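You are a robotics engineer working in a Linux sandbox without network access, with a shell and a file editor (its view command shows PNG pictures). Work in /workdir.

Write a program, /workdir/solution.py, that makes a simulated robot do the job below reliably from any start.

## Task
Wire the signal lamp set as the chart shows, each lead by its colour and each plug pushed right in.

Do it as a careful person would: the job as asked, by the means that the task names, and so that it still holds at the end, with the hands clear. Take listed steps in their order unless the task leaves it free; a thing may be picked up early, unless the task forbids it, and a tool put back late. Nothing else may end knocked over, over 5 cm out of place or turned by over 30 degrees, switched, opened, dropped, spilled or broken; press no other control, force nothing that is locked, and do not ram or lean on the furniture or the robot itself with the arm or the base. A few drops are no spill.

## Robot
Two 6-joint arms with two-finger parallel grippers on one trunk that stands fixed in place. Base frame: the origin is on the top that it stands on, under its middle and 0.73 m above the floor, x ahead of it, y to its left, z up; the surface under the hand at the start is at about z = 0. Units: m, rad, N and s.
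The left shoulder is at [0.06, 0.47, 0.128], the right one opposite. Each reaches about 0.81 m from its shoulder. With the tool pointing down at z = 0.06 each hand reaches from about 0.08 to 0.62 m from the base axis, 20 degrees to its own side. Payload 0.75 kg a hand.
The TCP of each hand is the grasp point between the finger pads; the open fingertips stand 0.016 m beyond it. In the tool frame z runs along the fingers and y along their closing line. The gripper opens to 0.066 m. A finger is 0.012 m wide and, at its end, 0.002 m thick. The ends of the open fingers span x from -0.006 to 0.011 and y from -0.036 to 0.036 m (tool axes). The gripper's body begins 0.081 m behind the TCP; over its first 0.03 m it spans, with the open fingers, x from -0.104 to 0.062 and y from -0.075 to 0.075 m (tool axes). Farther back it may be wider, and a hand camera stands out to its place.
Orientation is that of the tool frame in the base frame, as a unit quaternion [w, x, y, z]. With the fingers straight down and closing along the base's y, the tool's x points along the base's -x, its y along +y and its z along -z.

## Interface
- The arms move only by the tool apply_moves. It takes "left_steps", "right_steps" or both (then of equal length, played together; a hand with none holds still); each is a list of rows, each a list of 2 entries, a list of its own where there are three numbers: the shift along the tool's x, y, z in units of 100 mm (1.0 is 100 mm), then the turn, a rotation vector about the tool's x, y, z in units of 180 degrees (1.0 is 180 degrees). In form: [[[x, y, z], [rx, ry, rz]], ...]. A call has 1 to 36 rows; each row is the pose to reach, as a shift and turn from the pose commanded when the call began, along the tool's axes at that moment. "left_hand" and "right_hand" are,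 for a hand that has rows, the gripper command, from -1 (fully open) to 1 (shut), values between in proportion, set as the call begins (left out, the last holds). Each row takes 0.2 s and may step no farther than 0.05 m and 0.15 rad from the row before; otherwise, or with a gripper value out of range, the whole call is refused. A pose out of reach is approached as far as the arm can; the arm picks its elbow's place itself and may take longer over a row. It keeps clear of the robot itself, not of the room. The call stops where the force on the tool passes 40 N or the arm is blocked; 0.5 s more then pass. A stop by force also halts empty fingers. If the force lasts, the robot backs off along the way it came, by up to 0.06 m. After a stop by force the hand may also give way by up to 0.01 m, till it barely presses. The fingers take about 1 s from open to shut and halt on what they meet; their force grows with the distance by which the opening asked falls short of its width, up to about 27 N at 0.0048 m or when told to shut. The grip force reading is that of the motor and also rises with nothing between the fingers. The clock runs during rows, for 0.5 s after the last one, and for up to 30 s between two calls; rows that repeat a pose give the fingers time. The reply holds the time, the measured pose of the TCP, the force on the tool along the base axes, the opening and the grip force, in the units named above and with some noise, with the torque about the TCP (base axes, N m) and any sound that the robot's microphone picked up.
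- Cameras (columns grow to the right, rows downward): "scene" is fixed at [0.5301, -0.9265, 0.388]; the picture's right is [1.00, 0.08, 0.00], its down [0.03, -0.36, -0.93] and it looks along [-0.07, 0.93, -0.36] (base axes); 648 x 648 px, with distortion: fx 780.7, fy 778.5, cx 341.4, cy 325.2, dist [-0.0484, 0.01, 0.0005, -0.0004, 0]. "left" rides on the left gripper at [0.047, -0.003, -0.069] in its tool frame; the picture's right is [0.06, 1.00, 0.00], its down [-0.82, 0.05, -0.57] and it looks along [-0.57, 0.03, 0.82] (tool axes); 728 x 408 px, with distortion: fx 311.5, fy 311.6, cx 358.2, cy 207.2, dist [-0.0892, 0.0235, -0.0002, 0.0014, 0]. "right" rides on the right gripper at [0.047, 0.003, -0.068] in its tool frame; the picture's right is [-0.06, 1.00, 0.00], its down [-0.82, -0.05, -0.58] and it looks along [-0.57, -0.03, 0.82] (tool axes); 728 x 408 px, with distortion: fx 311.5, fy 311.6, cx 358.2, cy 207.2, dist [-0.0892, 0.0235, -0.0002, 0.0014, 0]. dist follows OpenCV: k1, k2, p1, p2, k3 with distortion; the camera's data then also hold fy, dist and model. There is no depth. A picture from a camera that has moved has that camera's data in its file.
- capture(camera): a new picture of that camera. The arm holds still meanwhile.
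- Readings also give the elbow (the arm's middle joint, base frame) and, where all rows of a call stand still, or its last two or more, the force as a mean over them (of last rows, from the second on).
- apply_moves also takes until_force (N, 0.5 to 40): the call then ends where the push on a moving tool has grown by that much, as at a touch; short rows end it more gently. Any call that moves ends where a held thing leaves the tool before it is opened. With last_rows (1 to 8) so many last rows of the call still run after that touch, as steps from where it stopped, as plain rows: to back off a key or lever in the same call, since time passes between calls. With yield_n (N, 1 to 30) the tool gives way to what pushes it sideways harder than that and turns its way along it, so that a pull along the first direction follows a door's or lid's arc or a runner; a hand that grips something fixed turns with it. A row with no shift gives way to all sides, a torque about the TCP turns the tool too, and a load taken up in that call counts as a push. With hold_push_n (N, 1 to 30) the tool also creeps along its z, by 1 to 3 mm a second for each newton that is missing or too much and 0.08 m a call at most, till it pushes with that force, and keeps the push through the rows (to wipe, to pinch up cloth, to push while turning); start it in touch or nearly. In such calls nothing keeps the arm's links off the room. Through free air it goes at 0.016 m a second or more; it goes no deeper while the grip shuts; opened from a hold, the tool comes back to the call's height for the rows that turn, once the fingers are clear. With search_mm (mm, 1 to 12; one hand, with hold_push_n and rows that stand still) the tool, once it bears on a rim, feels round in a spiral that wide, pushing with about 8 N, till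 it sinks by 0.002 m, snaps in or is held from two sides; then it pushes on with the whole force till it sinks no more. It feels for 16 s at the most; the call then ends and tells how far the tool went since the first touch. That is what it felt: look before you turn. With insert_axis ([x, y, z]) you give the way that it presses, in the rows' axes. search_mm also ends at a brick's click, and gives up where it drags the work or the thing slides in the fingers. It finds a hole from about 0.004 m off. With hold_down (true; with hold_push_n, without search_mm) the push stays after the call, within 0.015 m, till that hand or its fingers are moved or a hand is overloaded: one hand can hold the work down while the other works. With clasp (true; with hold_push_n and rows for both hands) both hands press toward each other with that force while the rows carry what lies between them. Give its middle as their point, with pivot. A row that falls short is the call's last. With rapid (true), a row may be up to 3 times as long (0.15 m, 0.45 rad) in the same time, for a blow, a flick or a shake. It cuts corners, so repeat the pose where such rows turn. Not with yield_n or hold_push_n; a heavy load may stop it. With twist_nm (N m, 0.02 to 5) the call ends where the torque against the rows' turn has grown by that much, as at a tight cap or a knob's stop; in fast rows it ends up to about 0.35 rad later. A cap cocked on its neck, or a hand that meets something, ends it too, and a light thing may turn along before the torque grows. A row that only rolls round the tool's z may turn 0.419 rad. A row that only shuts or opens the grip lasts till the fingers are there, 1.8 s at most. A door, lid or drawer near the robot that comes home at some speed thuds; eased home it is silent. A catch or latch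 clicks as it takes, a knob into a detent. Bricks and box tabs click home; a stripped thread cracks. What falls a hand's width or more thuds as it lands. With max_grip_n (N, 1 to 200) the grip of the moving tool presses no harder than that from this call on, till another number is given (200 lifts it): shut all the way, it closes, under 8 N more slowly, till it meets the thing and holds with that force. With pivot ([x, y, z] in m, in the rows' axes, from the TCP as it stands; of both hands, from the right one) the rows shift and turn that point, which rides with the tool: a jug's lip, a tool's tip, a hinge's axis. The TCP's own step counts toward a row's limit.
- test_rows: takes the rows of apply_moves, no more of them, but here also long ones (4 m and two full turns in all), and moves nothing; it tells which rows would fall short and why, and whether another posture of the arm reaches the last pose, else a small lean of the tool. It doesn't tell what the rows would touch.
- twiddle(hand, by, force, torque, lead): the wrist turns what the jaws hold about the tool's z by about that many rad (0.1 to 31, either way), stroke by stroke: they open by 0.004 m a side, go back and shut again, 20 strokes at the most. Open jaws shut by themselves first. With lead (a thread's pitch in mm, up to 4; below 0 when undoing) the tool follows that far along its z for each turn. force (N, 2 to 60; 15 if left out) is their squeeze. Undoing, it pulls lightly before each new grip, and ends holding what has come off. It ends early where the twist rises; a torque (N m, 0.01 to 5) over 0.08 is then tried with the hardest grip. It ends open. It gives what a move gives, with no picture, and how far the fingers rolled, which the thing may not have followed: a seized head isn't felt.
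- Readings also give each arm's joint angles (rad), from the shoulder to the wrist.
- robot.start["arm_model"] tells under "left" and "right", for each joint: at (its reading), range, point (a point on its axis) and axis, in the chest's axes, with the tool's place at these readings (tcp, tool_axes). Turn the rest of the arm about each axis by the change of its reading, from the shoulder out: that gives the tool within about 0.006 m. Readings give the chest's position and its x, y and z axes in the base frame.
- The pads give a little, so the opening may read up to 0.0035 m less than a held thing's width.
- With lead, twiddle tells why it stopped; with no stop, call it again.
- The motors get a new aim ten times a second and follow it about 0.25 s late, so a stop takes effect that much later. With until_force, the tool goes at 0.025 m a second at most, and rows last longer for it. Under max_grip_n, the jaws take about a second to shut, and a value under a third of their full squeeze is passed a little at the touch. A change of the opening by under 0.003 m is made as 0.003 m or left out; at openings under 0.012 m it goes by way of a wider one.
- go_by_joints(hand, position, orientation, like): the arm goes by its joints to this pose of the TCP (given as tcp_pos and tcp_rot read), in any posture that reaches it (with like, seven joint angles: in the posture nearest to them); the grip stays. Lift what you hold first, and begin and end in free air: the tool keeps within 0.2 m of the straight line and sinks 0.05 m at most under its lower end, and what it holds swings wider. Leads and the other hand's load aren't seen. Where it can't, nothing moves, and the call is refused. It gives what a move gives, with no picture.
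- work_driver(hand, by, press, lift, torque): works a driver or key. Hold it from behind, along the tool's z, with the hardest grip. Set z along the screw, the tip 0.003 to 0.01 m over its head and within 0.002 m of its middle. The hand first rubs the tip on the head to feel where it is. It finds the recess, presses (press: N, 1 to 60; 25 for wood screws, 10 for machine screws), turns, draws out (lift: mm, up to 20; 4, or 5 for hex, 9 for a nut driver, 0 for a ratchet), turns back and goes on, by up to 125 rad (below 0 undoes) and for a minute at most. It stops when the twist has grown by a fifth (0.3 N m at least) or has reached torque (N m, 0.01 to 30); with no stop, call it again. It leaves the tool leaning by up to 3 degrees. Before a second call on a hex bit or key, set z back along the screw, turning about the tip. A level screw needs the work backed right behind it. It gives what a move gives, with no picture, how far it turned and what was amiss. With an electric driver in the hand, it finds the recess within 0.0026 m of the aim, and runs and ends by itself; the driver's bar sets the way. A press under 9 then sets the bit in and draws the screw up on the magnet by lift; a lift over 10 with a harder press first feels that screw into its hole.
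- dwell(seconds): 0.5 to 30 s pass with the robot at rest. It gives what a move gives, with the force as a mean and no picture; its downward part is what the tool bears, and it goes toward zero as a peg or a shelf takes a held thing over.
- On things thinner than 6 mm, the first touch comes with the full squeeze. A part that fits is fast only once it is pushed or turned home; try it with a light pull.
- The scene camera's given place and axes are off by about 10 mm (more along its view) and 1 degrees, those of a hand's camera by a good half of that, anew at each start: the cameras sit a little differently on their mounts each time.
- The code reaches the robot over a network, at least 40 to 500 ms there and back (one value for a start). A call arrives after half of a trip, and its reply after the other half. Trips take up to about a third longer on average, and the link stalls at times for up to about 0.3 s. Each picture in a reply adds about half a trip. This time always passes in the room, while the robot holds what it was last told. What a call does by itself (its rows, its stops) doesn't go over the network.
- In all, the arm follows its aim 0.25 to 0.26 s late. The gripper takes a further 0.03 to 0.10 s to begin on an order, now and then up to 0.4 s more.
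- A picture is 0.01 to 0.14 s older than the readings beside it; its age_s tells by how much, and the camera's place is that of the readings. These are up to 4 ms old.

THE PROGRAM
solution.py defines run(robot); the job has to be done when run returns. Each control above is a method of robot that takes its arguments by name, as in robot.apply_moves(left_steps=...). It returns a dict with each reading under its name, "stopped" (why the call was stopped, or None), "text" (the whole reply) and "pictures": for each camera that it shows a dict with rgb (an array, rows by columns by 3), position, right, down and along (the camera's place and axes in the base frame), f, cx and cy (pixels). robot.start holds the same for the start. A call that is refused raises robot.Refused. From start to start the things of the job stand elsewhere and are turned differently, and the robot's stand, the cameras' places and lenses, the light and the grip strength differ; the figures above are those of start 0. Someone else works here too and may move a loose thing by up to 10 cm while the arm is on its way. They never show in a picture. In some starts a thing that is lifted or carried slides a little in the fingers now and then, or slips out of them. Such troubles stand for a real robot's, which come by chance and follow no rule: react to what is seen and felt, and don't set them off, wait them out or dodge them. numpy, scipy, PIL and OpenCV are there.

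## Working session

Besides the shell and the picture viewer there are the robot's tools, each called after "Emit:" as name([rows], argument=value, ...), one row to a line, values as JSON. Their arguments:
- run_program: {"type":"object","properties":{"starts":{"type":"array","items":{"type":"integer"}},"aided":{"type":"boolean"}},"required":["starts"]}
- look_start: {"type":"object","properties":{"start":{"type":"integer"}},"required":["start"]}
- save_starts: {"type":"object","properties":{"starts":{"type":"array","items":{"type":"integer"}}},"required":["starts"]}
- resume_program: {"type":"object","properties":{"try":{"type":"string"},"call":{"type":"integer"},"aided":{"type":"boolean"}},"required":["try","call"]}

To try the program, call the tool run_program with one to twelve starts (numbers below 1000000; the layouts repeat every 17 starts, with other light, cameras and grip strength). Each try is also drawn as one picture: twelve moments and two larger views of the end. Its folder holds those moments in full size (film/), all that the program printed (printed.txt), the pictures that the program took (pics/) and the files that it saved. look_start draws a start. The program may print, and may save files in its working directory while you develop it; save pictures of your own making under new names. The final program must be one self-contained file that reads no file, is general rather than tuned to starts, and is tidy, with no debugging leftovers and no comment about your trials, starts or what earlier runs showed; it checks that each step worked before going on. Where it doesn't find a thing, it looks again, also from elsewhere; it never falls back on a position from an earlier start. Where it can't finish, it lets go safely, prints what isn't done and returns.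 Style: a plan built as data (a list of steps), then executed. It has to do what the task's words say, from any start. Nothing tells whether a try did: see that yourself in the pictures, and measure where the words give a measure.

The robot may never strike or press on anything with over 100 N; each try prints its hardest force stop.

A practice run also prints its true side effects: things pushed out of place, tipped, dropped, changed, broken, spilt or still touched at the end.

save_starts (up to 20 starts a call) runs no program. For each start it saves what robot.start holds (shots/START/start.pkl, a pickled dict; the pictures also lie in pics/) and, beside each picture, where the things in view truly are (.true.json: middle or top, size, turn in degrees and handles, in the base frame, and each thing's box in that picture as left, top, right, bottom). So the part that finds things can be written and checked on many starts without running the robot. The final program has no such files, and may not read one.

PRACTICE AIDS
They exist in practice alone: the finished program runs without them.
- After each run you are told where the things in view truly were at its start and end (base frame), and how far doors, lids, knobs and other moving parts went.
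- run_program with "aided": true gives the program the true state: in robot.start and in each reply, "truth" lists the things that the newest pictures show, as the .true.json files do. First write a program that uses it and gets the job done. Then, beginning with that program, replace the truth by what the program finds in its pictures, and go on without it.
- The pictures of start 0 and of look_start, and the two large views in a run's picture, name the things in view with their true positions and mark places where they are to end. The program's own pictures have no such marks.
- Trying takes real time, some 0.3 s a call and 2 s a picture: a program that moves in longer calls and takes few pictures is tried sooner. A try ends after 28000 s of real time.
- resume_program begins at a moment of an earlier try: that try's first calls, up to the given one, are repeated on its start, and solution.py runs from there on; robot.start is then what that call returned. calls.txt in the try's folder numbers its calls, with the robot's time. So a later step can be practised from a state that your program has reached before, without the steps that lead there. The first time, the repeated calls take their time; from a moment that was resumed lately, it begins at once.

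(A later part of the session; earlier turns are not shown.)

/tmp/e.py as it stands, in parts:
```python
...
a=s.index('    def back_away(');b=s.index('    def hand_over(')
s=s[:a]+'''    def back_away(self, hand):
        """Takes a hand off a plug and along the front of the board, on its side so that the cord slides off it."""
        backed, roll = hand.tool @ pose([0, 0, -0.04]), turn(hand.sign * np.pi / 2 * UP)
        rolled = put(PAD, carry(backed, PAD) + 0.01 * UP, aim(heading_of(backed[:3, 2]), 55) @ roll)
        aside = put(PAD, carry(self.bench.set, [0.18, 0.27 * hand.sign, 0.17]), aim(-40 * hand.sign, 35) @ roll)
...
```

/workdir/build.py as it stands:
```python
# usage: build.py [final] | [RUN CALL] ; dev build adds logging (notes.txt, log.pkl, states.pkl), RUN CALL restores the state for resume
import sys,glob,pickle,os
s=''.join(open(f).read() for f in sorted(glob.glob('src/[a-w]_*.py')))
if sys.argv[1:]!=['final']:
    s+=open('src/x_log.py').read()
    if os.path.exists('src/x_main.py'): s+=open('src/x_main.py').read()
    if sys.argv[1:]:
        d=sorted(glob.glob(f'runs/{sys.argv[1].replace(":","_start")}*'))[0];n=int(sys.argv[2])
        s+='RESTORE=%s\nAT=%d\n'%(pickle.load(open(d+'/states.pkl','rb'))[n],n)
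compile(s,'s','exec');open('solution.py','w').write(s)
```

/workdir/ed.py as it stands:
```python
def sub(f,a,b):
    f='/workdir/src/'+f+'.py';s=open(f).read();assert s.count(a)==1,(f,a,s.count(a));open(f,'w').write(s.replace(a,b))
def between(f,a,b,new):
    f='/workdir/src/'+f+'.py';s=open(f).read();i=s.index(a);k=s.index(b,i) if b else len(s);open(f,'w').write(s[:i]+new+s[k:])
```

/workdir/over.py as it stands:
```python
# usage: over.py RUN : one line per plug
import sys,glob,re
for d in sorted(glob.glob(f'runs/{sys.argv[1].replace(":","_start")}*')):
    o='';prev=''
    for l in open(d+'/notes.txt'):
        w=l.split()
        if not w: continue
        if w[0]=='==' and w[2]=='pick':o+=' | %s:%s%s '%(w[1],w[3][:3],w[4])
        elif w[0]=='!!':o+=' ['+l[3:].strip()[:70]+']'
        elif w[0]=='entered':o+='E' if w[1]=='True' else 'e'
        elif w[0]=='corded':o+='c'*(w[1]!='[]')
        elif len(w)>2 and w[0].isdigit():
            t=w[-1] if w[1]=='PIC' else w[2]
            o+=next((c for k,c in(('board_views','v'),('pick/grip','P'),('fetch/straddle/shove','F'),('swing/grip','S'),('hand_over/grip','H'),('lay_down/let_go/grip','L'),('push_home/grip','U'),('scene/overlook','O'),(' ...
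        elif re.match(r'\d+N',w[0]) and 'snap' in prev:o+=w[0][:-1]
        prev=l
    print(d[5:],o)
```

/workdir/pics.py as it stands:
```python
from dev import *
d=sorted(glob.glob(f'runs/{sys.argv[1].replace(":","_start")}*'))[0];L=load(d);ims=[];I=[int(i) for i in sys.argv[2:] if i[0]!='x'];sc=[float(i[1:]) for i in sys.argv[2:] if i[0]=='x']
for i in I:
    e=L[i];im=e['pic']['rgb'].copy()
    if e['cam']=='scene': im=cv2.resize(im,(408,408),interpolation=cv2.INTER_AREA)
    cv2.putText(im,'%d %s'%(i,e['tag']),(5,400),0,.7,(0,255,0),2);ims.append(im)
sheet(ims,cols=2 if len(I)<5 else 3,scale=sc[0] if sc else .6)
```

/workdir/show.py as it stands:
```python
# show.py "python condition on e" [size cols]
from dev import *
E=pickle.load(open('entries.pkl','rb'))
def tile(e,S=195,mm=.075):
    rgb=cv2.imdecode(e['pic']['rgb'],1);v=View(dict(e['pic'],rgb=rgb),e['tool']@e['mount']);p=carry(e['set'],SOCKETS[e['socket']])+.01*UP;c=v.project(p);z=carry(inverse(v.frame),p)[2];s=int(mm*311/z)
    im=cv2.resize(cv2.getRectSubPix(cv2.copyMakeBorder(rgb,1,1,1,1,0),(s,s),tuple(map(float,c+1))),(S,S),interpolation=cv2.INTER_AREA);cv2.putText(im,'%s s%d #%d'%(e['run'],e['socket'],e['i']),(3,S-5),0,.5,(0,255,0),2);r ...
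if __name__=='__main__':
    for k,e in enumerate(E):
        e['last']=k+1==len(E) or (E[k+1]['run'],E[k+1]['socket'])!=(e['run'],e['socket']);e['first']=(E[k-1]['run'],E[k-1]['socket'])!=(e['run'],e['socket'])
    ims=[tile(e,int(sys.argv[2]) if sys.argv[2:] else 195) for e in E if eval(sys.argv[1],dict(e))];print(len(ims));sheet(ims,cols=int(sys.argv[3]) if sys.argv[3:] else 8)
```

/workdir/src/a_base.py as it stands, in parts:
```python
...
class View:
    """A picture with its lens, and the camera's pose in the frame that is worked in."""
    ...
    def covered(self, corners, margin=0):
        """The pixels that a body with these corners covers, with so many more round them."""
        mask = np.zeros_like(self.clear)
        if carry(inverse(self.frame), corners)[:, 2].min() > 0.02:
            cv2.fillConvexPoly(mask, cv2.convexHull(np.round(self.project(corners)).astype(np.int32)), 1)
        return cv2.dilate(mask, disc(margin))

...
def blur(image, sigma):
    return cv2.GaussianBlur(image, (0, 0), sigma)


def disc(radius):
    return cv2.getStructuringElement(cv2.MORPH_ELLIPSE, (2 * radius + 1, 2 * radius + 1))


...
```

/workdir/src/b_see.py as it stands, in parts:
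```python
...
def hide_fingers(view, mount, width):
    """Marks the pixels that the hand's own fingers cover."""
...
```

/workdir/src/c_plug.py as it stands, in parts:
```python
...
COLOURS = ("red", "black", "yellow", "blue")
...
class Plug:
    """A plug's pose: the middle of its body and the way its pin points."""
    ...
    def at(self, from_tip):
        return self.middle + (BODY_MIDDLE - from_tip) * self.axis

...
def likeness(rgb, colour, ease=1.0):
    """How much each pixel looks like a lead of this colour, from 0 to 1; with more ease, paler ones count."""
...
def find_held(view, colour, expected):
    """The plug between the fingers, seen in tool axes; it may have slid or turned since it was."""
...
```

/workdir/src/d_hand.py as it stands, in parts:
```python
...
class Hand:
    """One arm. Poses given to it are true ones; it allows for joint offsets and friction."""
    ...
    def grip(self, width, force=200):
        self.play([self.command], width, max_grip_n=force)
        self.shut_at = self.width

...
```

```bash
cd /workdir && python pics.py 057:182 103 105 x0.7
```

```text
(no output)
```

View /workdir/v/a.png

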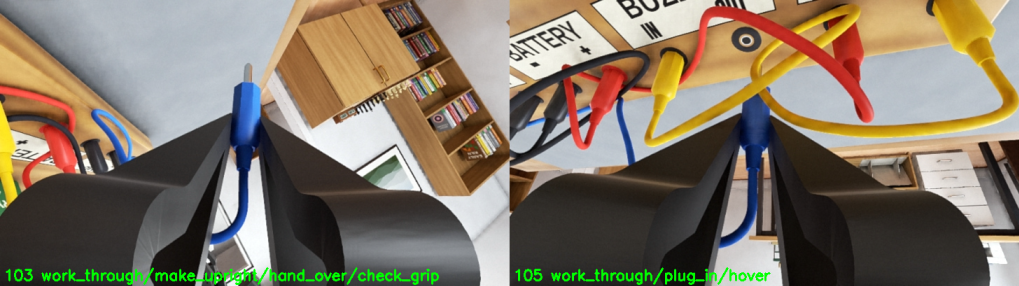

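```bash
cd /workdir && python - <<'E'
import sys;sys.path.insert(0,'/workdir')
from ed import sub
sub('d_hand','''        """The held plug as a view of this hand's camera shows it."""
        view = copy(view)
        view.frame = self.mount
''','''        """The held plug as a view of this hand's camera shows it, where no other lead is in the way."""
        view = copy(view)
        view.frame = self.mount
        for other in set(COLOURS) - {colour, "black"}:
            view.clear = view.clear * (1 - cv2.dilate(lead_mask(view, other), disc(1)))
''')
sub('c_plug','''    cord = cv2.morphologyEx(likeness(blur(view.rgb, 0.7), colour).round(), cv2.MORPH_OPEN, disc(2))
    cord *= view.clear * (1 - view.covered(body, 2))
''','''    cord = lead_mask(view, colour) * view.clear * (1 - view.covered(body, 2))
''')
sub('c_plug','''def candidates(''','''def lead_mask(view, colour):
    return cv2.morphologyEx(likeness(blur(view.rgb, 0.7), colour).round(), cv2.MORPH_OPEN, disc(2))


def candidates(''')
sub('f_job','''            if not hand.held and hand.width < 0.02:
                hand.grip(0.024)
''','''            if hand.width < 0.02:
                hand.grip(0 if hand.held else 0.024)
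''')
E
cat > t_mask.py <<'E'
from show import *
from multiprocessing import Pool
from types import SimpleNamespace as N
def one(k):
    e=E[k];v=View(dict(e['pic'],rgb=cv2.imdecode(e['pic']['rgb'],1)),e['mount']);hide_fingers(v,e['mount'],e['width'])
    x=Plug(*e['held'],.95);a=find_held(v,e['colour'],x);b=Hand.find_held(N(mount=e['mount'],held=x),v,e['colour'])
    return e['run'],e['i'],e['socket'],round(a.angle-x.angle),round(b.angle-x.angle),round(1e3*np.linalg.norm(a.at(0)-b.at(0)),1)
R=Pool(4).map(one,[k for k,e in enumerate(E) if e['kind']!='enter'])
print(len(R),'changed>5:',sum(abs(r[3])>5 for r in R),sum(abs(r[4])>5 for r in R))
print([r[:5]+(float(r[5]),) for r in R if r[5]>1.5])
E
time OMP_NUM_THREADS=1 python t_mask.py
```

```text
639 changed>5: 12 10
[('44:142', 51, 1, 0, 0, 2.5), ('48:15425', 43, 2, 0, 0, 2.6), ('52:12', 121, 5, 8, 2, 3.1), ('52:15425', 69, 2, 0, -7, 2.5), ('52:15425', 71, 2, 0, 1, 2.2), ('52:15425', 93, 4, 3, -4, 2.4), ('52:3', 109, 5, 0, -2, 1.6), ('57:178', 60, 4, 6, 1, 2.0), ('57:178', 62, 4, -11, 0, 5.5), ('57:182', 105, 5, -28, 0, 19.7), ('57:182', 129, 5, 0, 9, 3.4), ('57:182', 130, 5, -3, 1, 1.9), ('57:182', 131, 5, 0, 0, 3.2), ('57:182', 133, 5, 0, -8, 2.4), ('57:182', 134, 5, -10, 0, 5.9), ('57:182', 136, 5, 12, 5, 2.4)]
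real	5m56.745s
user	7m44.030s
sys	0m19.810s
```

```bash
cd /workdir && python build.py && cp -r src snap/src058
```

```text
(no output)
```

Emit:
run_program(starts=[187,188,189,191,192,195,196,197,198,199,201,211])

```text
start 187: the program ran to its end; ended at 960 s after 478 calls; force stops 0; side effects: none; picture: runs/058_start187/film.png
truly, at the start (base frame, m): red lead middle [0.368, -0.309, 0.012]; red plug middle [0.477, -0.355, 0.015], turned 81.0 degrees; red plug middle [0.486, -0.3, 0.015], turned 81.0 degrees; yellow lead middle [0.492, 0.32, 0.012]; yellow plug middle [0.601, 0.273, 0.015], turned 81.0 degrees; yellow plug middle [0.61, 0.329, 0.015], turned 81.0 degrees; blue lead middle [0.375, -0.421, 0.012]; blue plug middle [0.484, -0.468, 0.015], turned 81.0 degrees; blue plug middle [0.493, -0.412, 0.015], turned 81.0 degrees; black lead middle [0.449, 0.215, 0.012]; black plug middle [0.558, 0.169, 0.015], turned 81.0 degrees; black plug middle [0.567, 0.224, 0.015], turned 81.0 degrees; signal lamp set middle [0.403, -0.046, 0.049], turned 81.0 degrees; wiring chart middle [0.16, -0.028, 0.133], turned 81.0 degrees; signal project board middle [0.487, -0.06, 0.005], turned 81.0 degrees
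truly, at the end (base frame, m): red lead middle [0.472, 0.011, 0.068]; red plug middle [0.471, 0.068, 0.049], turned -146.0 degrees; red plug middle [0.447, -0.078, 0.049], turned -32.0 degrees; yellow lead middle [0.425, 0.036, 0.078]; yellow plug middle [0.455, -0.029, 0.049], turned -155.0 degrees; yellow plug middle [0.479, 0.115, 0.049], turned -171.0 degrees; blue lead middle [0.45, -0.08, 0.066]; blue plug middle [0.463, 0.018, 0.049], turned 111.0 degrees; blue plug middle [0.424, -0.222, 0.049], turned -39.0 degrees; black lead middle [0.446, -0.088, 0.082]; black plug middle [0.44, -0.126, 0.049], turned 154.0 degrees; black plug middle [0.432, -0.175, 0.049], turned 57.0 degrees; signal lamp set middle [0.402, -0.045, 0.049], turned 81.0 degrees; signal project board middle [0.486, -0.059, 0.005], turned 81.0 degrees
135 Trying to push the yellow plug in BUZZER IN right in: the plug did not snap home
All plugs are in and have snapped home.
home {0, 1, 2, 3, 4, 5, 6, 7} filled 8 pics 108

start 188: the program ran to its end; ended at 867 s after 420 calls; force stops 0; side effects: none; picture: runs/058_start188/film.png
truly, at the start (base frame, m): red lead middle [0.382, -0.283, 0.012]; red plug middle [0.493, -0.322, 0.015], turned 84.0 degrees; red plug middle [0.499, -0.267, 0.015], turned 84.0 degrees; yellow lead middle [0.468, 0.352, 0.012]; yellow plug middle [0.579, 0.312, 0.015], turned 84.0 degrees; yellow plug middle [0.585, 0.368, 0.015], turned 84.0 degrees; blue lead middle [0.395, -0.395, 0.012]; blue plug middle [0.507, -0.434, 0.015], turned 84.0 degrees; blue plug middle [0.512, -0.379, 0.015], turned 84.0 degrees; black lead middle [0.432, 0.245, 0.012]; black plug middle [0.543, 0.205, 0.015], turned 84.0 degrees; black plug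 middle [0.549, 0.261, 0.015], turned 84.0 degrees; wiring chart middle [0.158, -0.084, 0.133], turned 86.0 degrees; signal lamp set middle [0.401, -0.018, 0.049], turned 84.0 degrees; signal project board middle [0.485, -0.027, 0.005], turned 84.0 degrees
truly, at the end (base frame, m): red lead middle [0.453, 0.008, 0.063]; red plug middle [0.462, 0.099, 0.049], turned -139.0 degrees; red plug middle [0.447, -0.048, 0.049], turned -31.0 degrees; yellow lead middle [0.487, 0.056, 0.059]; yellow plug middle [0.452, 0.001, 0.049], turned -150.0 degrees; yellow plug middle [0.467, 0.147, 0.049], turned -39.0 degrees; blue lead middle [0.451, -0.06, 0.075]; blue plug middle [0.458, 0.049, 0.049], turned -122.0 degrees; blue plug middle [0.432, -0.194, 0.049], turned -36.0 degrees; black lead middle [0.443, -0.062, 0.08]; black plug middle [0.442, -0.096, 0.049], turned 143.0 degrees; black plug middle [0.437, -0.146, 0.05], turned 154.0 degrees; signal lamp set middle [0.4, -0.018, 0.049], turned 84.0 degrees; wiring chart middle [0.158, -0.084, 0.133], turned 86.0 degrees; signal project board middle [0.485, -0.027, 0.005], turned 84.0 degrees
All plugs are in and have snapped home.
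home {0, 1, 2, 3, 4, 5, 6, 7} filled 8 pics 104

start 189: the program ran to its end; ended at 1009 s after 457 calls; force stops 0; side effects: none; picture: runs/058_start189/film.png
truly, at the start (base frame, m): red lead middle [0.437, -0.153, 0.012]; red plug middle [0.554, -0.168, 0.015], turned 97.0 degrees; red plug middle [0.547, -0.113, 0.015], turned 96.0 degrees; yellow lead middle [0.384, 0.485, 0.012]; yellow plug middle [0.501, 0.47, 0.015], turned 97.0 degrees; yellow plug middle [0.495, 0.526, 0.015], turned 96.0 degrees; blue lead middle [0.473, -0.26, 0.012]; blue plug middle [0.591, -0.275, 0.015], turned 97.0 degrees; blue plug middle [0.585, -0.219, 0.015], turned 96.0 degrees; black lead middle [0.371, 0.373, 0.012]; black plug middle [0.489, 0.358, 0.015], turned 97.0 degrees; black plug middle [0.482, 0.413, 0.015], turned 96.0 degrees; wiring chart middle [0.156, 0.149, 0.133], turned 92.0 degrees; signal lamp set middle [0.398, 0.109, 0.049], turned 96.0 degrees; signal project board middle [0.482, 0.119, 0.005], turned 96.0 degrees
truly, at the end (base frame, m): red lead middle [0.46, 0.134, 0.061]; red plug middle [0.433, 0.237, 0.049], turned -5.0 degrees; red plug middle [0.45, 0.09, 0.049], turned 39.0 degrees; yellow lead middle [0.458, 0.202, 0.058]; yellow plug middle [0.445, 0.139, 0.049], turned -140.0 degrees; yellow plug middle [0.428, 0.285, 0.049], turned -76.0 degrees; blue lead middle [0.462, 0.079, 0.068]; blue plug middle [0.439, 0.188, 0.049], turned -102.0 degrees; blue plug middle [0.467, -0.055, 0.049], turned -32.0 degrees; black lead middle [0.446, 0.084, 0.09]; black plug middle [0.456, 0.042, 0.049], turned 153.0 degrees; black plug middle [0.461, -0.008, 0.049], turned 115.0 degrees; signal lamp set middle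 [0.398, 0.109, 0.049], turned 97.0 degrees; signal project board middle [0.482, 0.119, 0.005], turned 96.0 degrees; wiring chart middle [0.156, 0.149, 0.133], turned 92.0 degrees
All plugs are in and have snapped home.
home {0, 1, 2, 3, 4, 5, 6, 7} filled 8 pics 105

start 191: the program ran to its end; ended at 955 s after 425 calls; force stops 0; side effects: none; picture: runs/058_start191/film.png
truly, at the start (base frame, m): red lead middle [0.428, -0.241, 0.012]; red plug middle [0.543, -0.269, 0.015], turned 90.0 degrees; red plug middle [0.543, -0.213, 0.015], turned 90.0 degrees; yellow lead middle [0.446, 0.399, 0.012]; yellow plug middle [0.561, 0.372, 0.015], turned 90.0 degrees; yellow plug middle [0.561, 0.427, 0.015], turned 90.0 degrees; blue lead middle [0.453, -0.351, 0.012]; blue plug middle [0.568, -0.378, 0.015], turned 90.0 degrees; blue plug middle [0.568, -0.323, 0.015], turned 90.0 degrees; black lead middle [0.421, 0.289, 0.012]; black plug middle [0.536, 0.261, 0.015], turned 90.0 degrees; black plug middle [0.536, 0.317, 0.015], turned 90.0 degrees; wiring chart middle [0.161, 0.072, 0.133], turned 88.0 degrees; signal lamp set middle [0.419, 0.024, 0.049], turned 90.0 degrees; signal project board middle [0.504, 0.024, 0.005], turned 90.0 degrees
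truly, at the end (base frame, m): red lead middle [0.49, 0.082, 0.052]; red plug middle [0.468, 0.147, 0.049], turned -101.0 degrees; red plug middle [0.468, -0.001, 0.049], turned -13.0 degrees; yellow lead middle [0.495, 0.104, 0.06]; yellow plug middle [0.468, 0.049, 0.049], turned -150.0 degrees; yellow plug middle [0.468, 0.195, 0.049], turned -33.0 degrees; blue lead middle [0.475, -0.015, 0.075]; blue plug middle [0.468, 0.098, 0.049], turned -107.0 degrees; blue plug middle [0.469, -0.147, 0.049], turned -28.0 degrees; black lead middle [0.462, -0.012, 0.094]; black plug middle [0.469, -0.049, 0.049], turned 164.0 degrees; black plug middle [0.469, -0.099, 0.049], turned 105.0 degrees; signal lamp set middle [0.418, 0.024, 0.049], turned 90.0 degrees; wiring chart middle [0.161, 0.072, 0.133], turned 88.0 degrees
All plugs are in and have snapped home.
home {0, 1, 2, 3, 4, 5, 6, 7} filled 8 pics 94

start 192: the program ran to its end; ended at 1148 s after 475 calls; force stops 0; side effects: none; picture: runs/058_start192/film.png
truly, at the start (base frame, m): red lead middle [0.506, -0.294, 0.012]; red plug middle [0.624, -0.304, 0.015], turned 99.0 degrees; red plug middle [0.615, -0.249, 0.015], turned 98.0 degrees; yellow lead middle [0.431, 0.342, 0.012]; yellow plug middle [0.549, 0.332, 0.015], turned 99.0 degrees; yellow plug middle [0.54, 0.387, 0.015], turned 98.0 degrees; blue lead middle [0.547, -0.399, 0.012]; blue plug middle [0.665, -0.409, 0.015], turned 99.0 degrees; blue plug middle [0.656, -0.354, 0.015], turned 98.0 degrees; black lead middle [0.422, 0.23, 0.012]; black plug middle [0.54, 0.219, 0.015], turned 99.0 degrees; black plug middle [0.532, 0.274, 0.015], turned 98.0 degrees; wiring chart middle [0.211, -0.088, 0.133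], turned 89.0 degrees; signal lamp set middle [0.458, -0.033, 0.049], turned 99.0 degrees; signal project board middle [0.542, -0.02, 0.005], turned 99.0 degrees
truly, at the end (base frame, m): red lead middle [0.498, 0.006, 0.062]; red plug middle [0.489, 0.096, 0.049], turned -120.0 degrees; red plug middle [0.511, -0.051, 0.049], turned -8.0 degrees; yellow lead middle [0.459, 0.063, 0.08]; yellow plug middle [0.503, -0.001, 0.049], turned -166.0 degrees; yellow plug middle [0.482, 0.143, 0.049], turned -160.0 degrees; blue lead middle [0.52, -0.075, 0.069]; blue plug middle [0.496, 0.046, 0.049], turned -103.0 degrees; blue plug middle [0.532, -0.195, 0.049], turned -21.0 degrees; black lead middle [0.472, -0.096, 0.127]; black plug middle [0.518, -0.098, 0.049], turned 172.0 degrees; black plug middle [0.525, -0.147, 0.049], turned 113.0 degrees; wiring chart middle [0.211, -0.088, 0.133], turned 89.0 degrees; signal lamp set middle [0.457, -0.033, 0.049], turned 98.0 degrees
All plugs are in and have snapped home.
home {0, 1, 2, 3, 4, 5, 6, 7} filled 8 pics 108

start 195: the program ran to its end; ended at 1096 s after 543 calls; force stops 0; side effects: none; picture: runs/058_start195/film.png
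truly, at the start (base frame, m): red lead middle [0.374, -0.273, 0.012]; red plug middle [0.481, -0.324, 0.015], turned 78.0 degrees; red plug middle [0.493, -0.269, 0.015], turned 78.0 degrees; yellow lead middle [0.527, 0.349, 0.012]; yellow plug middle [0.634, 0.298, 0.015], turned 78.0 degrees; yellow plug middle [0.646, 0.352, 0.015], turned 78.0 degrees; blue lead middle [0.376, -0.385, 0.012]; blue plug middle [0.482, -0.437, 0.015], turned 78.0 degrees; blue plug middle [0.494, -0.382, 0.015], turned 78.0 degrees; black lead middle [0.48, 0.247, 0.012]; black plug middle [0.587, 0.195, 0.015], turned 78.0 degrees; black plug middle [0.598, 0.25, 0.015], turned 78.0 degrees; signal lamp set middle [0.421, -0.012, 0.049], turned 78.0 degrees; wiring chart middle [0.178, 0.059, 0.133], turned 79.0 degrees; signal project board middle [0.504, -0.03, 0.005], turned 78.0 degrees
truly, at the end (base frame, m): red lead middle [0.51, 0.039, 0.059]; red plug middle [0.495, 0.098, 0.052], turned -146.0 degrees; red plug middle [0.465, -0.046, 0.049], turned -32.0 degrees; yellow lead middle [0.493, 0.068, 0.06]; yellow plug middle [0.475, 0.002, 0.049], turned -162.0 degrees; yellow plug middle [0.505, 0.145, 0.049], turned -149.0 degrees; blue lead middle [0.466, -0.057, 0.081]; blue plug middle [0.485, 0.05, 0.049], turned -129.0 degrees; blue plug middle [0.434, -0.189, 0.049], turned -44.0 degrees; black lead middle [0.46, -0.057, 0.083]; black plug middle [0.455, -0.093, 0.049], turned 152.0 degrees; black plug middle [0.444, -0.142, 0.049], turned 103.0 degrees
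All plugs are in and have snapped home.
home {0, 1, 2, 3, 4, 5, 6, 7} filled 8 pics 125

start 196: the program ran to its end; ended at 987 s after 415 calls; force stops 0; side effects: none; picture: runs/058_start196/film.png
truly, at the start (base frame, m): red lead middle [0.436, -0.248, 0.012]; red plug middle [0.551, -0.276, 0.015], turned 90.0 degrees; red plug middle [0.551, -0.22, 0.015], turned 90.0 degrees; yellow lead middle [0.455, 0.392, 0.012]; yellow plug middle [0.57, 0.364, 0.015], turned 90.0 degrees; yellow plug middle [0.57, 0.42, 0.015], turned 90.0 degrees; blue lead middle [0.461, -0.358, 0.012]; blue plug middle [0.576, -0.386, 0.015], turned 90.0 degrees; blue plug middle [0.576, -0.33, 0.015], turned 90.0 degrees; black lead middle [0.43, 0.282, 0.012]; black plug middle [0.545, 0.254, 0.015], turned 90.0 degrees; black plug middle [0.545, 0.31, 0.015], turned 90.0 degrees; wiring chart middle [0.168, -0.083, 0.133], turned 91.0 degrees; signal lamp set middle [0.427, 0.017, 0.049], turned 90.0 degrees; signal project board middle [0.512, 0.017, 0.005], turned 90.0 degrees
truly, at the end (base frame, m): red lead middle [0.472, 0.049, 0.063]; red plug middle [0.476, 0.14, 0.049], turned -121.0 degrees; red plug middle [0.476, -0.008, 0.049], turned -25.0 degrees; yellow lead middle [0.434, 0.109, 0.076]; yellow plug middle [0.477, 0.042, 0.049], turned -170.0 degrees; yellow plug middle [0.476, 0.188, 0.049], turned -170.0 degrees; blue lead middle [0.476, -0.029, 0.075]; blue plug middle [0.476, 0.09, 0.049], turned -63.0 degrees; blue plug middle [0.477, -0.154, 0.049], turned -29.0 degrees; black lead middle [0.419, -0.066, 0.122]; black plug middle [0.477, -0.056, 0.049], turned 175.0 degrees; black plug middle [0.477, -0.106, 0.049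], turned 120.0 degrees; wiring chart middle [0.168, -0.083, 0.133], turned 91.0 degrees
All plugs are in and have snapped home.
home {0, 1, 2, 3, 4, 5, 6, 7} filled 8 pics 100

start 197: the program ran to its end; ended at 1023 s after 482 calls; force stops 0; side effects: none; picture: runs/058_start197/film.png
truly, at the start (base frame, m): red lead middle [0.46, -0.314, 0.012]; red plug middle [0.575, -0.341, 0.015], turned 90.0 degrees; red plug middle [0.575, -0.285, 0.015], turned 90.0 degrees; yellow lead middle [0.476, 0.326, 0.012]; yellow plug middle [0.591, 0.299, 0.015], turned 90.0 degrees; yellow plug middle [0.591, 0.355, 0.015], turned 90.0 degrees; blue lead middle [0.486, -0.424, 0.012]; blue plug middle [0.601, -0.451, 0.015], turned 90.0 degrees; blue plug middle [0.601, -0.395, 0.015], turned 90.0 degrees; black lead middle [0.452, 0.216, 0.012]; black plug middle [0.567, 0.189, 0.015], turned 90.0 degrees; black plug middle [0.567, 0.245, 0.015], turned 90.0 degrees; wiring chart middle [0.179, -0.038, 0.133], turned 87.0 degrees; signal lamp set middle [0.45, -0.049, 0.049], turned 90.0 degrees; signal project board middle [0.535, -0.048, 0.005], turned 90.0 degrees
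truly, at the end (base frame, m): red lead middle [0.49, -0.021, 0.067]; red plug middle [0.499, 0.074, 0.049], turned -123.0 degrees; red plug middle [0.5, -0.074, 0.049], turned -24.0 degrees; yellow lead middle [0.491, 0.047, 0.075]; yellow plug middle [0.499, -0.024, 0.049], turned -146.0 degrees; yellow plug middle [0.498, 0.122, 0.049], turned -55.0 degrees; blue lead middle [0.509, -0.113, 0.072]; blue plug middle [0.499, 0.024, 0.049], turned 72.0 degrees; blue plug middle [0.5, -0.22, 0.051], turned -41.0 degrees; black lead middle [0.499, -0.083, 0.08]; black plug middle [0.5, -0.122, 0.049], turned 145.0 degrees; black plug middle [0.5, -0.172, 0.049], turned 61.0 degrees; signal lamp set middle [0.449, -0.049, 0.049], turned 90.0 degrees; signal project board middle [0.535, -0.049, 0.005], turned 90.0 degrees
All plugs are in and have snapped home.
home {0, 1, 2, 3, 4, 5, 6, 7} filled 8 pics 111

start 198: the program ran to its end; ended at 886 s after 448 calls; force stops 0; side effects: none; picture: runs/058_start198/film.png
truly, at the start (base frame, m): red lead middle [0.43, -0.221, 0.012]; red plug middle [0.54, -0.262, 0.015], turned 83.0 degrees; red plug middle [0.547, -0.206, 0.015], turned 83.0 degrees; yellow lead middle [0.523, 0.413, 0.012]; yellow plug middle [0.634, 0.372, 0.015], turned 83.0 degrees; yellow plug middle [0.641, 0.427, 0.015], turned 83.0 degrees; blue lead middle [0.442, -0.333, 0.012]; blue plug middle [0.553, -0.374, 0.015], turned 83.0 degrees; blue plug middle [0.559, -0.318, 0.015], turned 83.0 degrees; black lead middle [0.486, 0.306, 0.012]; black plug middle [0.597, 0.265, 0.015], turned 83.0 degrees; black plug middle [0.603, 0.321, 0.015], turned 83.0 degrees; wiring chart middle [0.207, -0.027, 0.133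], turned 82.0 degrees; signal lamp set middle [0.452, 0.043, 0.049], turned 83.0 degrees; signal project board middle [0.536, 0.034, 0.005], turned 83.0 degrees
truly, at the end (base frame, m): red lead middle [0.492, 0.123, 0.076]; red plug middle [0.515, 0.16, 0.049], turned -141.0 degrees; red plug middle [0.498, 0.013, 0.049], turned -40.0 degrees; yellow lead middle [0.469, 0.15, 0.075]; yellow plug middle [0.504, 0.063, 0.049], turned -179.0 degrees; yellow plug middle [0.521, 0.208, 0.049], turned -178.0 degrees; blue lead middle [0.508, 0.003, 0.063]; blue plug middle [0.509, 0.111, 0.049], turned -117.0 degrees; blue plug middle [0.481, -0.132, 0.049], turned -35.0 degrees; black lead middle [0.445, -0.046, 0.14]; black plug middle [0.493, -0.035, 0.049], turned 159.0 degrees; black plug middle [0.487, -0.084, 0.049], turned 142.0 degrees; signal lamp set middle [0.451, 0.044, 0.049], turned 83.0 degrees
All plugs are in and have snapped home.
home {0, 1, 2, 3, 4, 5, 6, 7} filled 8 pics 100

start 199: the program ran to its end; ended at 889 s after 465 calls; force stops 0; side effects: none; picture: runs/058_start199/film.png
truly, at the start (base frame, m): red lead middle [0.389, -0.29, 0.012]; red plug middle [0.499, -0.334, 0.015], turned 82.0 degrees; red plug middle [0.506, -0.279, 0.015], turned 82.0 degrees; yellow lead middle [0.497, 0.341, 0.012]; yellow plug middle [0.607, 0.297, 0.015], turned 82.0 degrees; yellow plug middle [0.615, 0.352, 0.015], turned 82.0 degrees; blue lead middle [0.398, -0.403, 0.012]; blue plug middle [0.508, -0.447, 0.015], turned 82.0 degrees; blue plug middle [0.516, -0.391, 0.015], turned 82.0 degrees; black lead middle [0.457, 0.235, 0.012]; black plug middle [0.567, 0.191, 0.015], turned 82.0 degrees; black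 plug middle [0.575, 0.247, 0.015], turned 82.0 degrees; signal lamp set middle [0.417, -0.027, 0.049], turned 82.0 degrees; wiring chart middle [0.188, 0.08, 0.133], turned 79.0 degrees; signal project board middle [0.501, -0.039, 0.005], turned 82.0 degrees
truly, at the end (base frame, m): red lead middle [0.495, 0.038, 0.053]; red plug middle [0.483, 0.088, 0.049], turned 174.0 degrees; red plug middle [0.463, -0.059, 0.049], turned -26.0 degrees; yellow lead middle [0.447, 0.074, 0.079]; yellow plug middle [0.47, -0.009, 0.049], turned 105.0 degrees; yellow plug middle [0.49, 0.135, 0.049], turned -133.0 degrees; blue lead middle [0.464, -0.081, 0.073]; blue plug middle [0.477, 0.038, 0.049], turned -118.0 degrees; blue plug middle [0.442, -0.203, 0.049], turned -37.0 degrees; black lead middle [0.463, -0.074, 0.08]; black plug middle [0.456, -0.106, 0.049], turned 154.0 degrees; black plug middle [0.449, -0.156, 0.049], turned 92.0 degrees; wiring chart middle [0.188, 0.08, 0.133], turned 79.0 degrees; signal lamp set middle [0.417, -0.027, 0.049], turned 82.0 degrees; signal project board middle [0.501, -0.039, 0.005], turned 82.0 degrees
All plugs are in and have snapped home.
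home {0, 1, 2, 3, 4, 5, 6, 7} filled 8 pics 107

start 201: the program ran to its end; ended at 860 s after 432 calls; force stops 0; side effects: none; picture: runs/058_start201/film.png
truly, at the start (base frame, m): red lead middle [0.427, -0.287, 0.012]; red plug middle [0.54, -0.321, 0.015], turned 87.0 degrees; red plug middle [0.543, -0.265, 0.015], turned 87.0 degrees; yellow lead middle [0.48, 0.351, 0.012]; yellow plug middle [0.594, 0.317, 0.015], turned 87.0 degrees; yellow plug middle [0.597, 0.373, 0.015], turned 87.0 degrees; blue lead middle [0.445, -0.398, 0.012]; blue plug middle [0.559, -0.432, 0.015], turned 87.0 degrees; blue plug middle [0.562, -0.376, 0.015], turned 87.0 degrees; black lead middle [0.45, 0.242, 0.012]; black plug middle [0.563, 0.208, 0.015], turned 87.0 degrees; black plug middle [0.566, 0.264, 0.015], turned 87.0 degrees; wiring chart middle [0.189, -0.049, 0.133], turned 89.0 degrees; signal lamp set middle [0.432, -0.022, 0.049], turned 87.0 degrees; signal project board middle [0.517, -0.027, 0.005], turned 87.0 degrees
truly, at the end (base frame, m): red lead middle [0.509, 0.04, 0.062]; red plug middle [0.488, 0.098, 0.049], turned -131.0 degrees; red plug middle [0.48, -0.05, 0.049], turned -23.0 degrees; yellow lead middle [0.501, 0.063, 0.081]; yellow plug middle [0.483, 0.0, 0.049], turned -150.0 degrees; yellow plug middle [0.491, 0.146, 0.049], turned -63.0 degrees; blue lead middle [0.485, -0.077, 0.076]; blue plug middle [0.486, 0.048, 0.049], turned -108.0 degrees; blue plug middle [0.472, -0.196, 0.049], turned -32.0 degrees; black lead middle [0.472, -0.062, 0.094]; black plug middle [0.477, -0.098, 0.049], turned 161.0 degrees; black plug middle [0.475, -0.148, 0.049], turned 116.0 degrees; signal lamp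 set middle [0.432, -0.022, 0.049], turned 87.0 degrees
All plugs are in and have snapped home.
home {0, 1, 2, 3, 4, 5, 6, 7} filled 8 pics 100

start 211: the program ran to its end; ended at 939 s after 472 calls; force stops 0; side effects: none; picture: runs/058_start211/film.png
truly, at the start (base frame, m): red lead middle [0.477, -0.214, 0.012]; red plug middle [0.595, -0.222, 0.015], turned 100.0 degrees; red plug middle [0.585, -0.167, 0.015], turned 100.0 degrees; yellow lead middle [0.388, 0.42, 0.012]; yellow plug middle [0.506, 0.412, 0.015], turned 100.0 degrees; yellow plug middle [0.497, 0.467, 0.015], turned 100.0 degrees; blue lead middle [0.52, -0.318, 0.012]; blue plug middle [0.638, -0.326, 0.015], turned 100.0 degrees; blue plug middle [0.628, -0.271, 0.015], turned 100.0 degrees; black lead middle [0.382, 0.307, 0.012]; black plug middle [0.5, 0.299, 0.015], turned 100.0 degrees; black plug middle [0.491, 0.354, 0.015], turned 100.0 degrees; wiring chart middle [0.164, 0.09, 0.133], turned 102.0 degrees; signal lamp set middle [0.423, 0.046, 0.049], turned 100.0 degrees; signal project board middle [0.507, 0.06, 0.005], turned 100.0 degrees
truly, at the end (base frame, m): red lead middle [0.476, 0.089, 0.06]; red plug middle [0.452, 0.175, 0.049], turned -109.0 degrees; red plug middle [0.477, 0.029, 0.049], turned -18.0 degrees; yellow lead middle [0.486, 0.138, 0.061]; yellow plug middle [0.468, 0.079, 0.049], turned -138.0 degrees; yellow plug middle [0.444, 0.223, 0.049], turned -25.0 degrees; blue lead middle [0.483, 0.009, 0.061]; blue plug middle [0.46, 0.126, 0.049], turned -99.0 degrees; blue plug middle [0.501, -0.115, 0.049], turned -23.0 degrees; black lead middle [0.472, 0.016, 0.096]; black plug middle [0.485, -0.018, 0.049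], turned 170.0 degrees; black plug middle [0.493, -0.067, 0.049], turned 170.0 degrees; signal lamp set middle [0.423, 0.046, 0.049], turned 100.0 degrees; signal project board middle [0.507, 0.06, 0.005], turned 100.0 degrees; wiring chart middle [0.164, 0.09, 0.133], turned 102.0 degrees
All plugs are in and have snapped home.
home {0, 1, 2, 3, 4, 5, 6, 7} filled 8 pics 111
```

```bash
cd /workdir && python over.py 058 | sed 's/[0-9]*:\([a-z]\)/\1/g' | cut -c1-330
```

```text
058_start187  | red3 vPSE13 | yel4 vPScE [the plug did not snap home]RR17 | red6 vPHE17 | yel7 vPSE25 | bla2 vPHE13 | bla1 vPHE17 | blu0 vPSE11 | blu5 vPScccccE17v
058_start188  | red3 vPScE11 | yel4 vPSE13 | red6 vPHE17 | yel7 vPSE13 | bla2 vPHE13 | bla1 vPHE | blu0 vPSE13 | blu5 vPHcccccE13v
058_start189  | red3 vPHE20 | yel4 vPSE11 | red6 vPHE17 | yel7 vPSE17 | bla2 vPHE13 | bla1 vvvvvvPL | bla1 vPHE20 | blu0 vPSE17 | blu5 vPHE13v
058_start191  | red3 vPSE13 | yel4 vPSE20 | red6 vPHE11 | yel7 vPSE13 | bla2 vPHE11 | bla1 vPHE23 | blu0 vPSE17 | blu5 vPHE25v
058_start192  | red3 vPSScE11 | yel4 vPScE17 | red6 vPHE13 | yel7 vPSSSE20 | bla2 vPHE20 | bla1 vPL | bla1 vPHE20 | blu0 vPSE11 | blu5 vPHE17v
058_start195  | red3 vPSE20 | yel4 vPScE17 | red6 vPHccccE24 | yel7 vPSE20 | bla2 vPHE13 | bla1 vvvvvvvvPL | bla1 vvvPHE23 | blu0 vPSeeeE13 | blu5 vPHE20v
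058_start196  | red3 vPScE11 | yel4 vPScE20 | red6 vPHE13 | yel7 vPSE17 | bla2 vPHE13 | bla1 vPHE13 | blu0 vPSE11 | blu5 vPHcE13v
058_start197  | red3 vPScE27 | yel4 vPScE23 | red6 vPHeE13 | yel7 vPSE13 | bla2 vPHE27 | bla1 vPHE25 | blu0 vPSE27 | blu5 vPHccE13v
058_start198  | red3 vPSE13 | yel4 vPScE17 | red6 vPHE20 | yel7 vPSSE20 | bla2 vPHE20 | bla1 vvPHE11 | blu0 vPSE20 | blu5 vPHE13v
058_start199  | red3 vPSSE24 | yel4 vPHeE20 | red6 vPHE13 | yel7 vPSE13 | bla2 vPHE17 | bla1 vPHE11 | blu0 vPSE20 | blu5 vPHcccccE13v
058_start201  | red3 vPSE11 | yel4 vPScE25 | red6 vPHeE13 | yel7 vPSE17 | bla2 vPHE13 | bla1 vPHE13 | blu0 vPSE17 | blu5 vPHcE24v
058_start211  | red3 vPSSceE17 | yel4 vPSE11 | red6 vPHE17 | yel7 vPSE11 | bla2 vPHE13 | bla1 vPL | bla1 vvPHE13 | blu0 vPSE13 | blu5 vPHcccE13v
```

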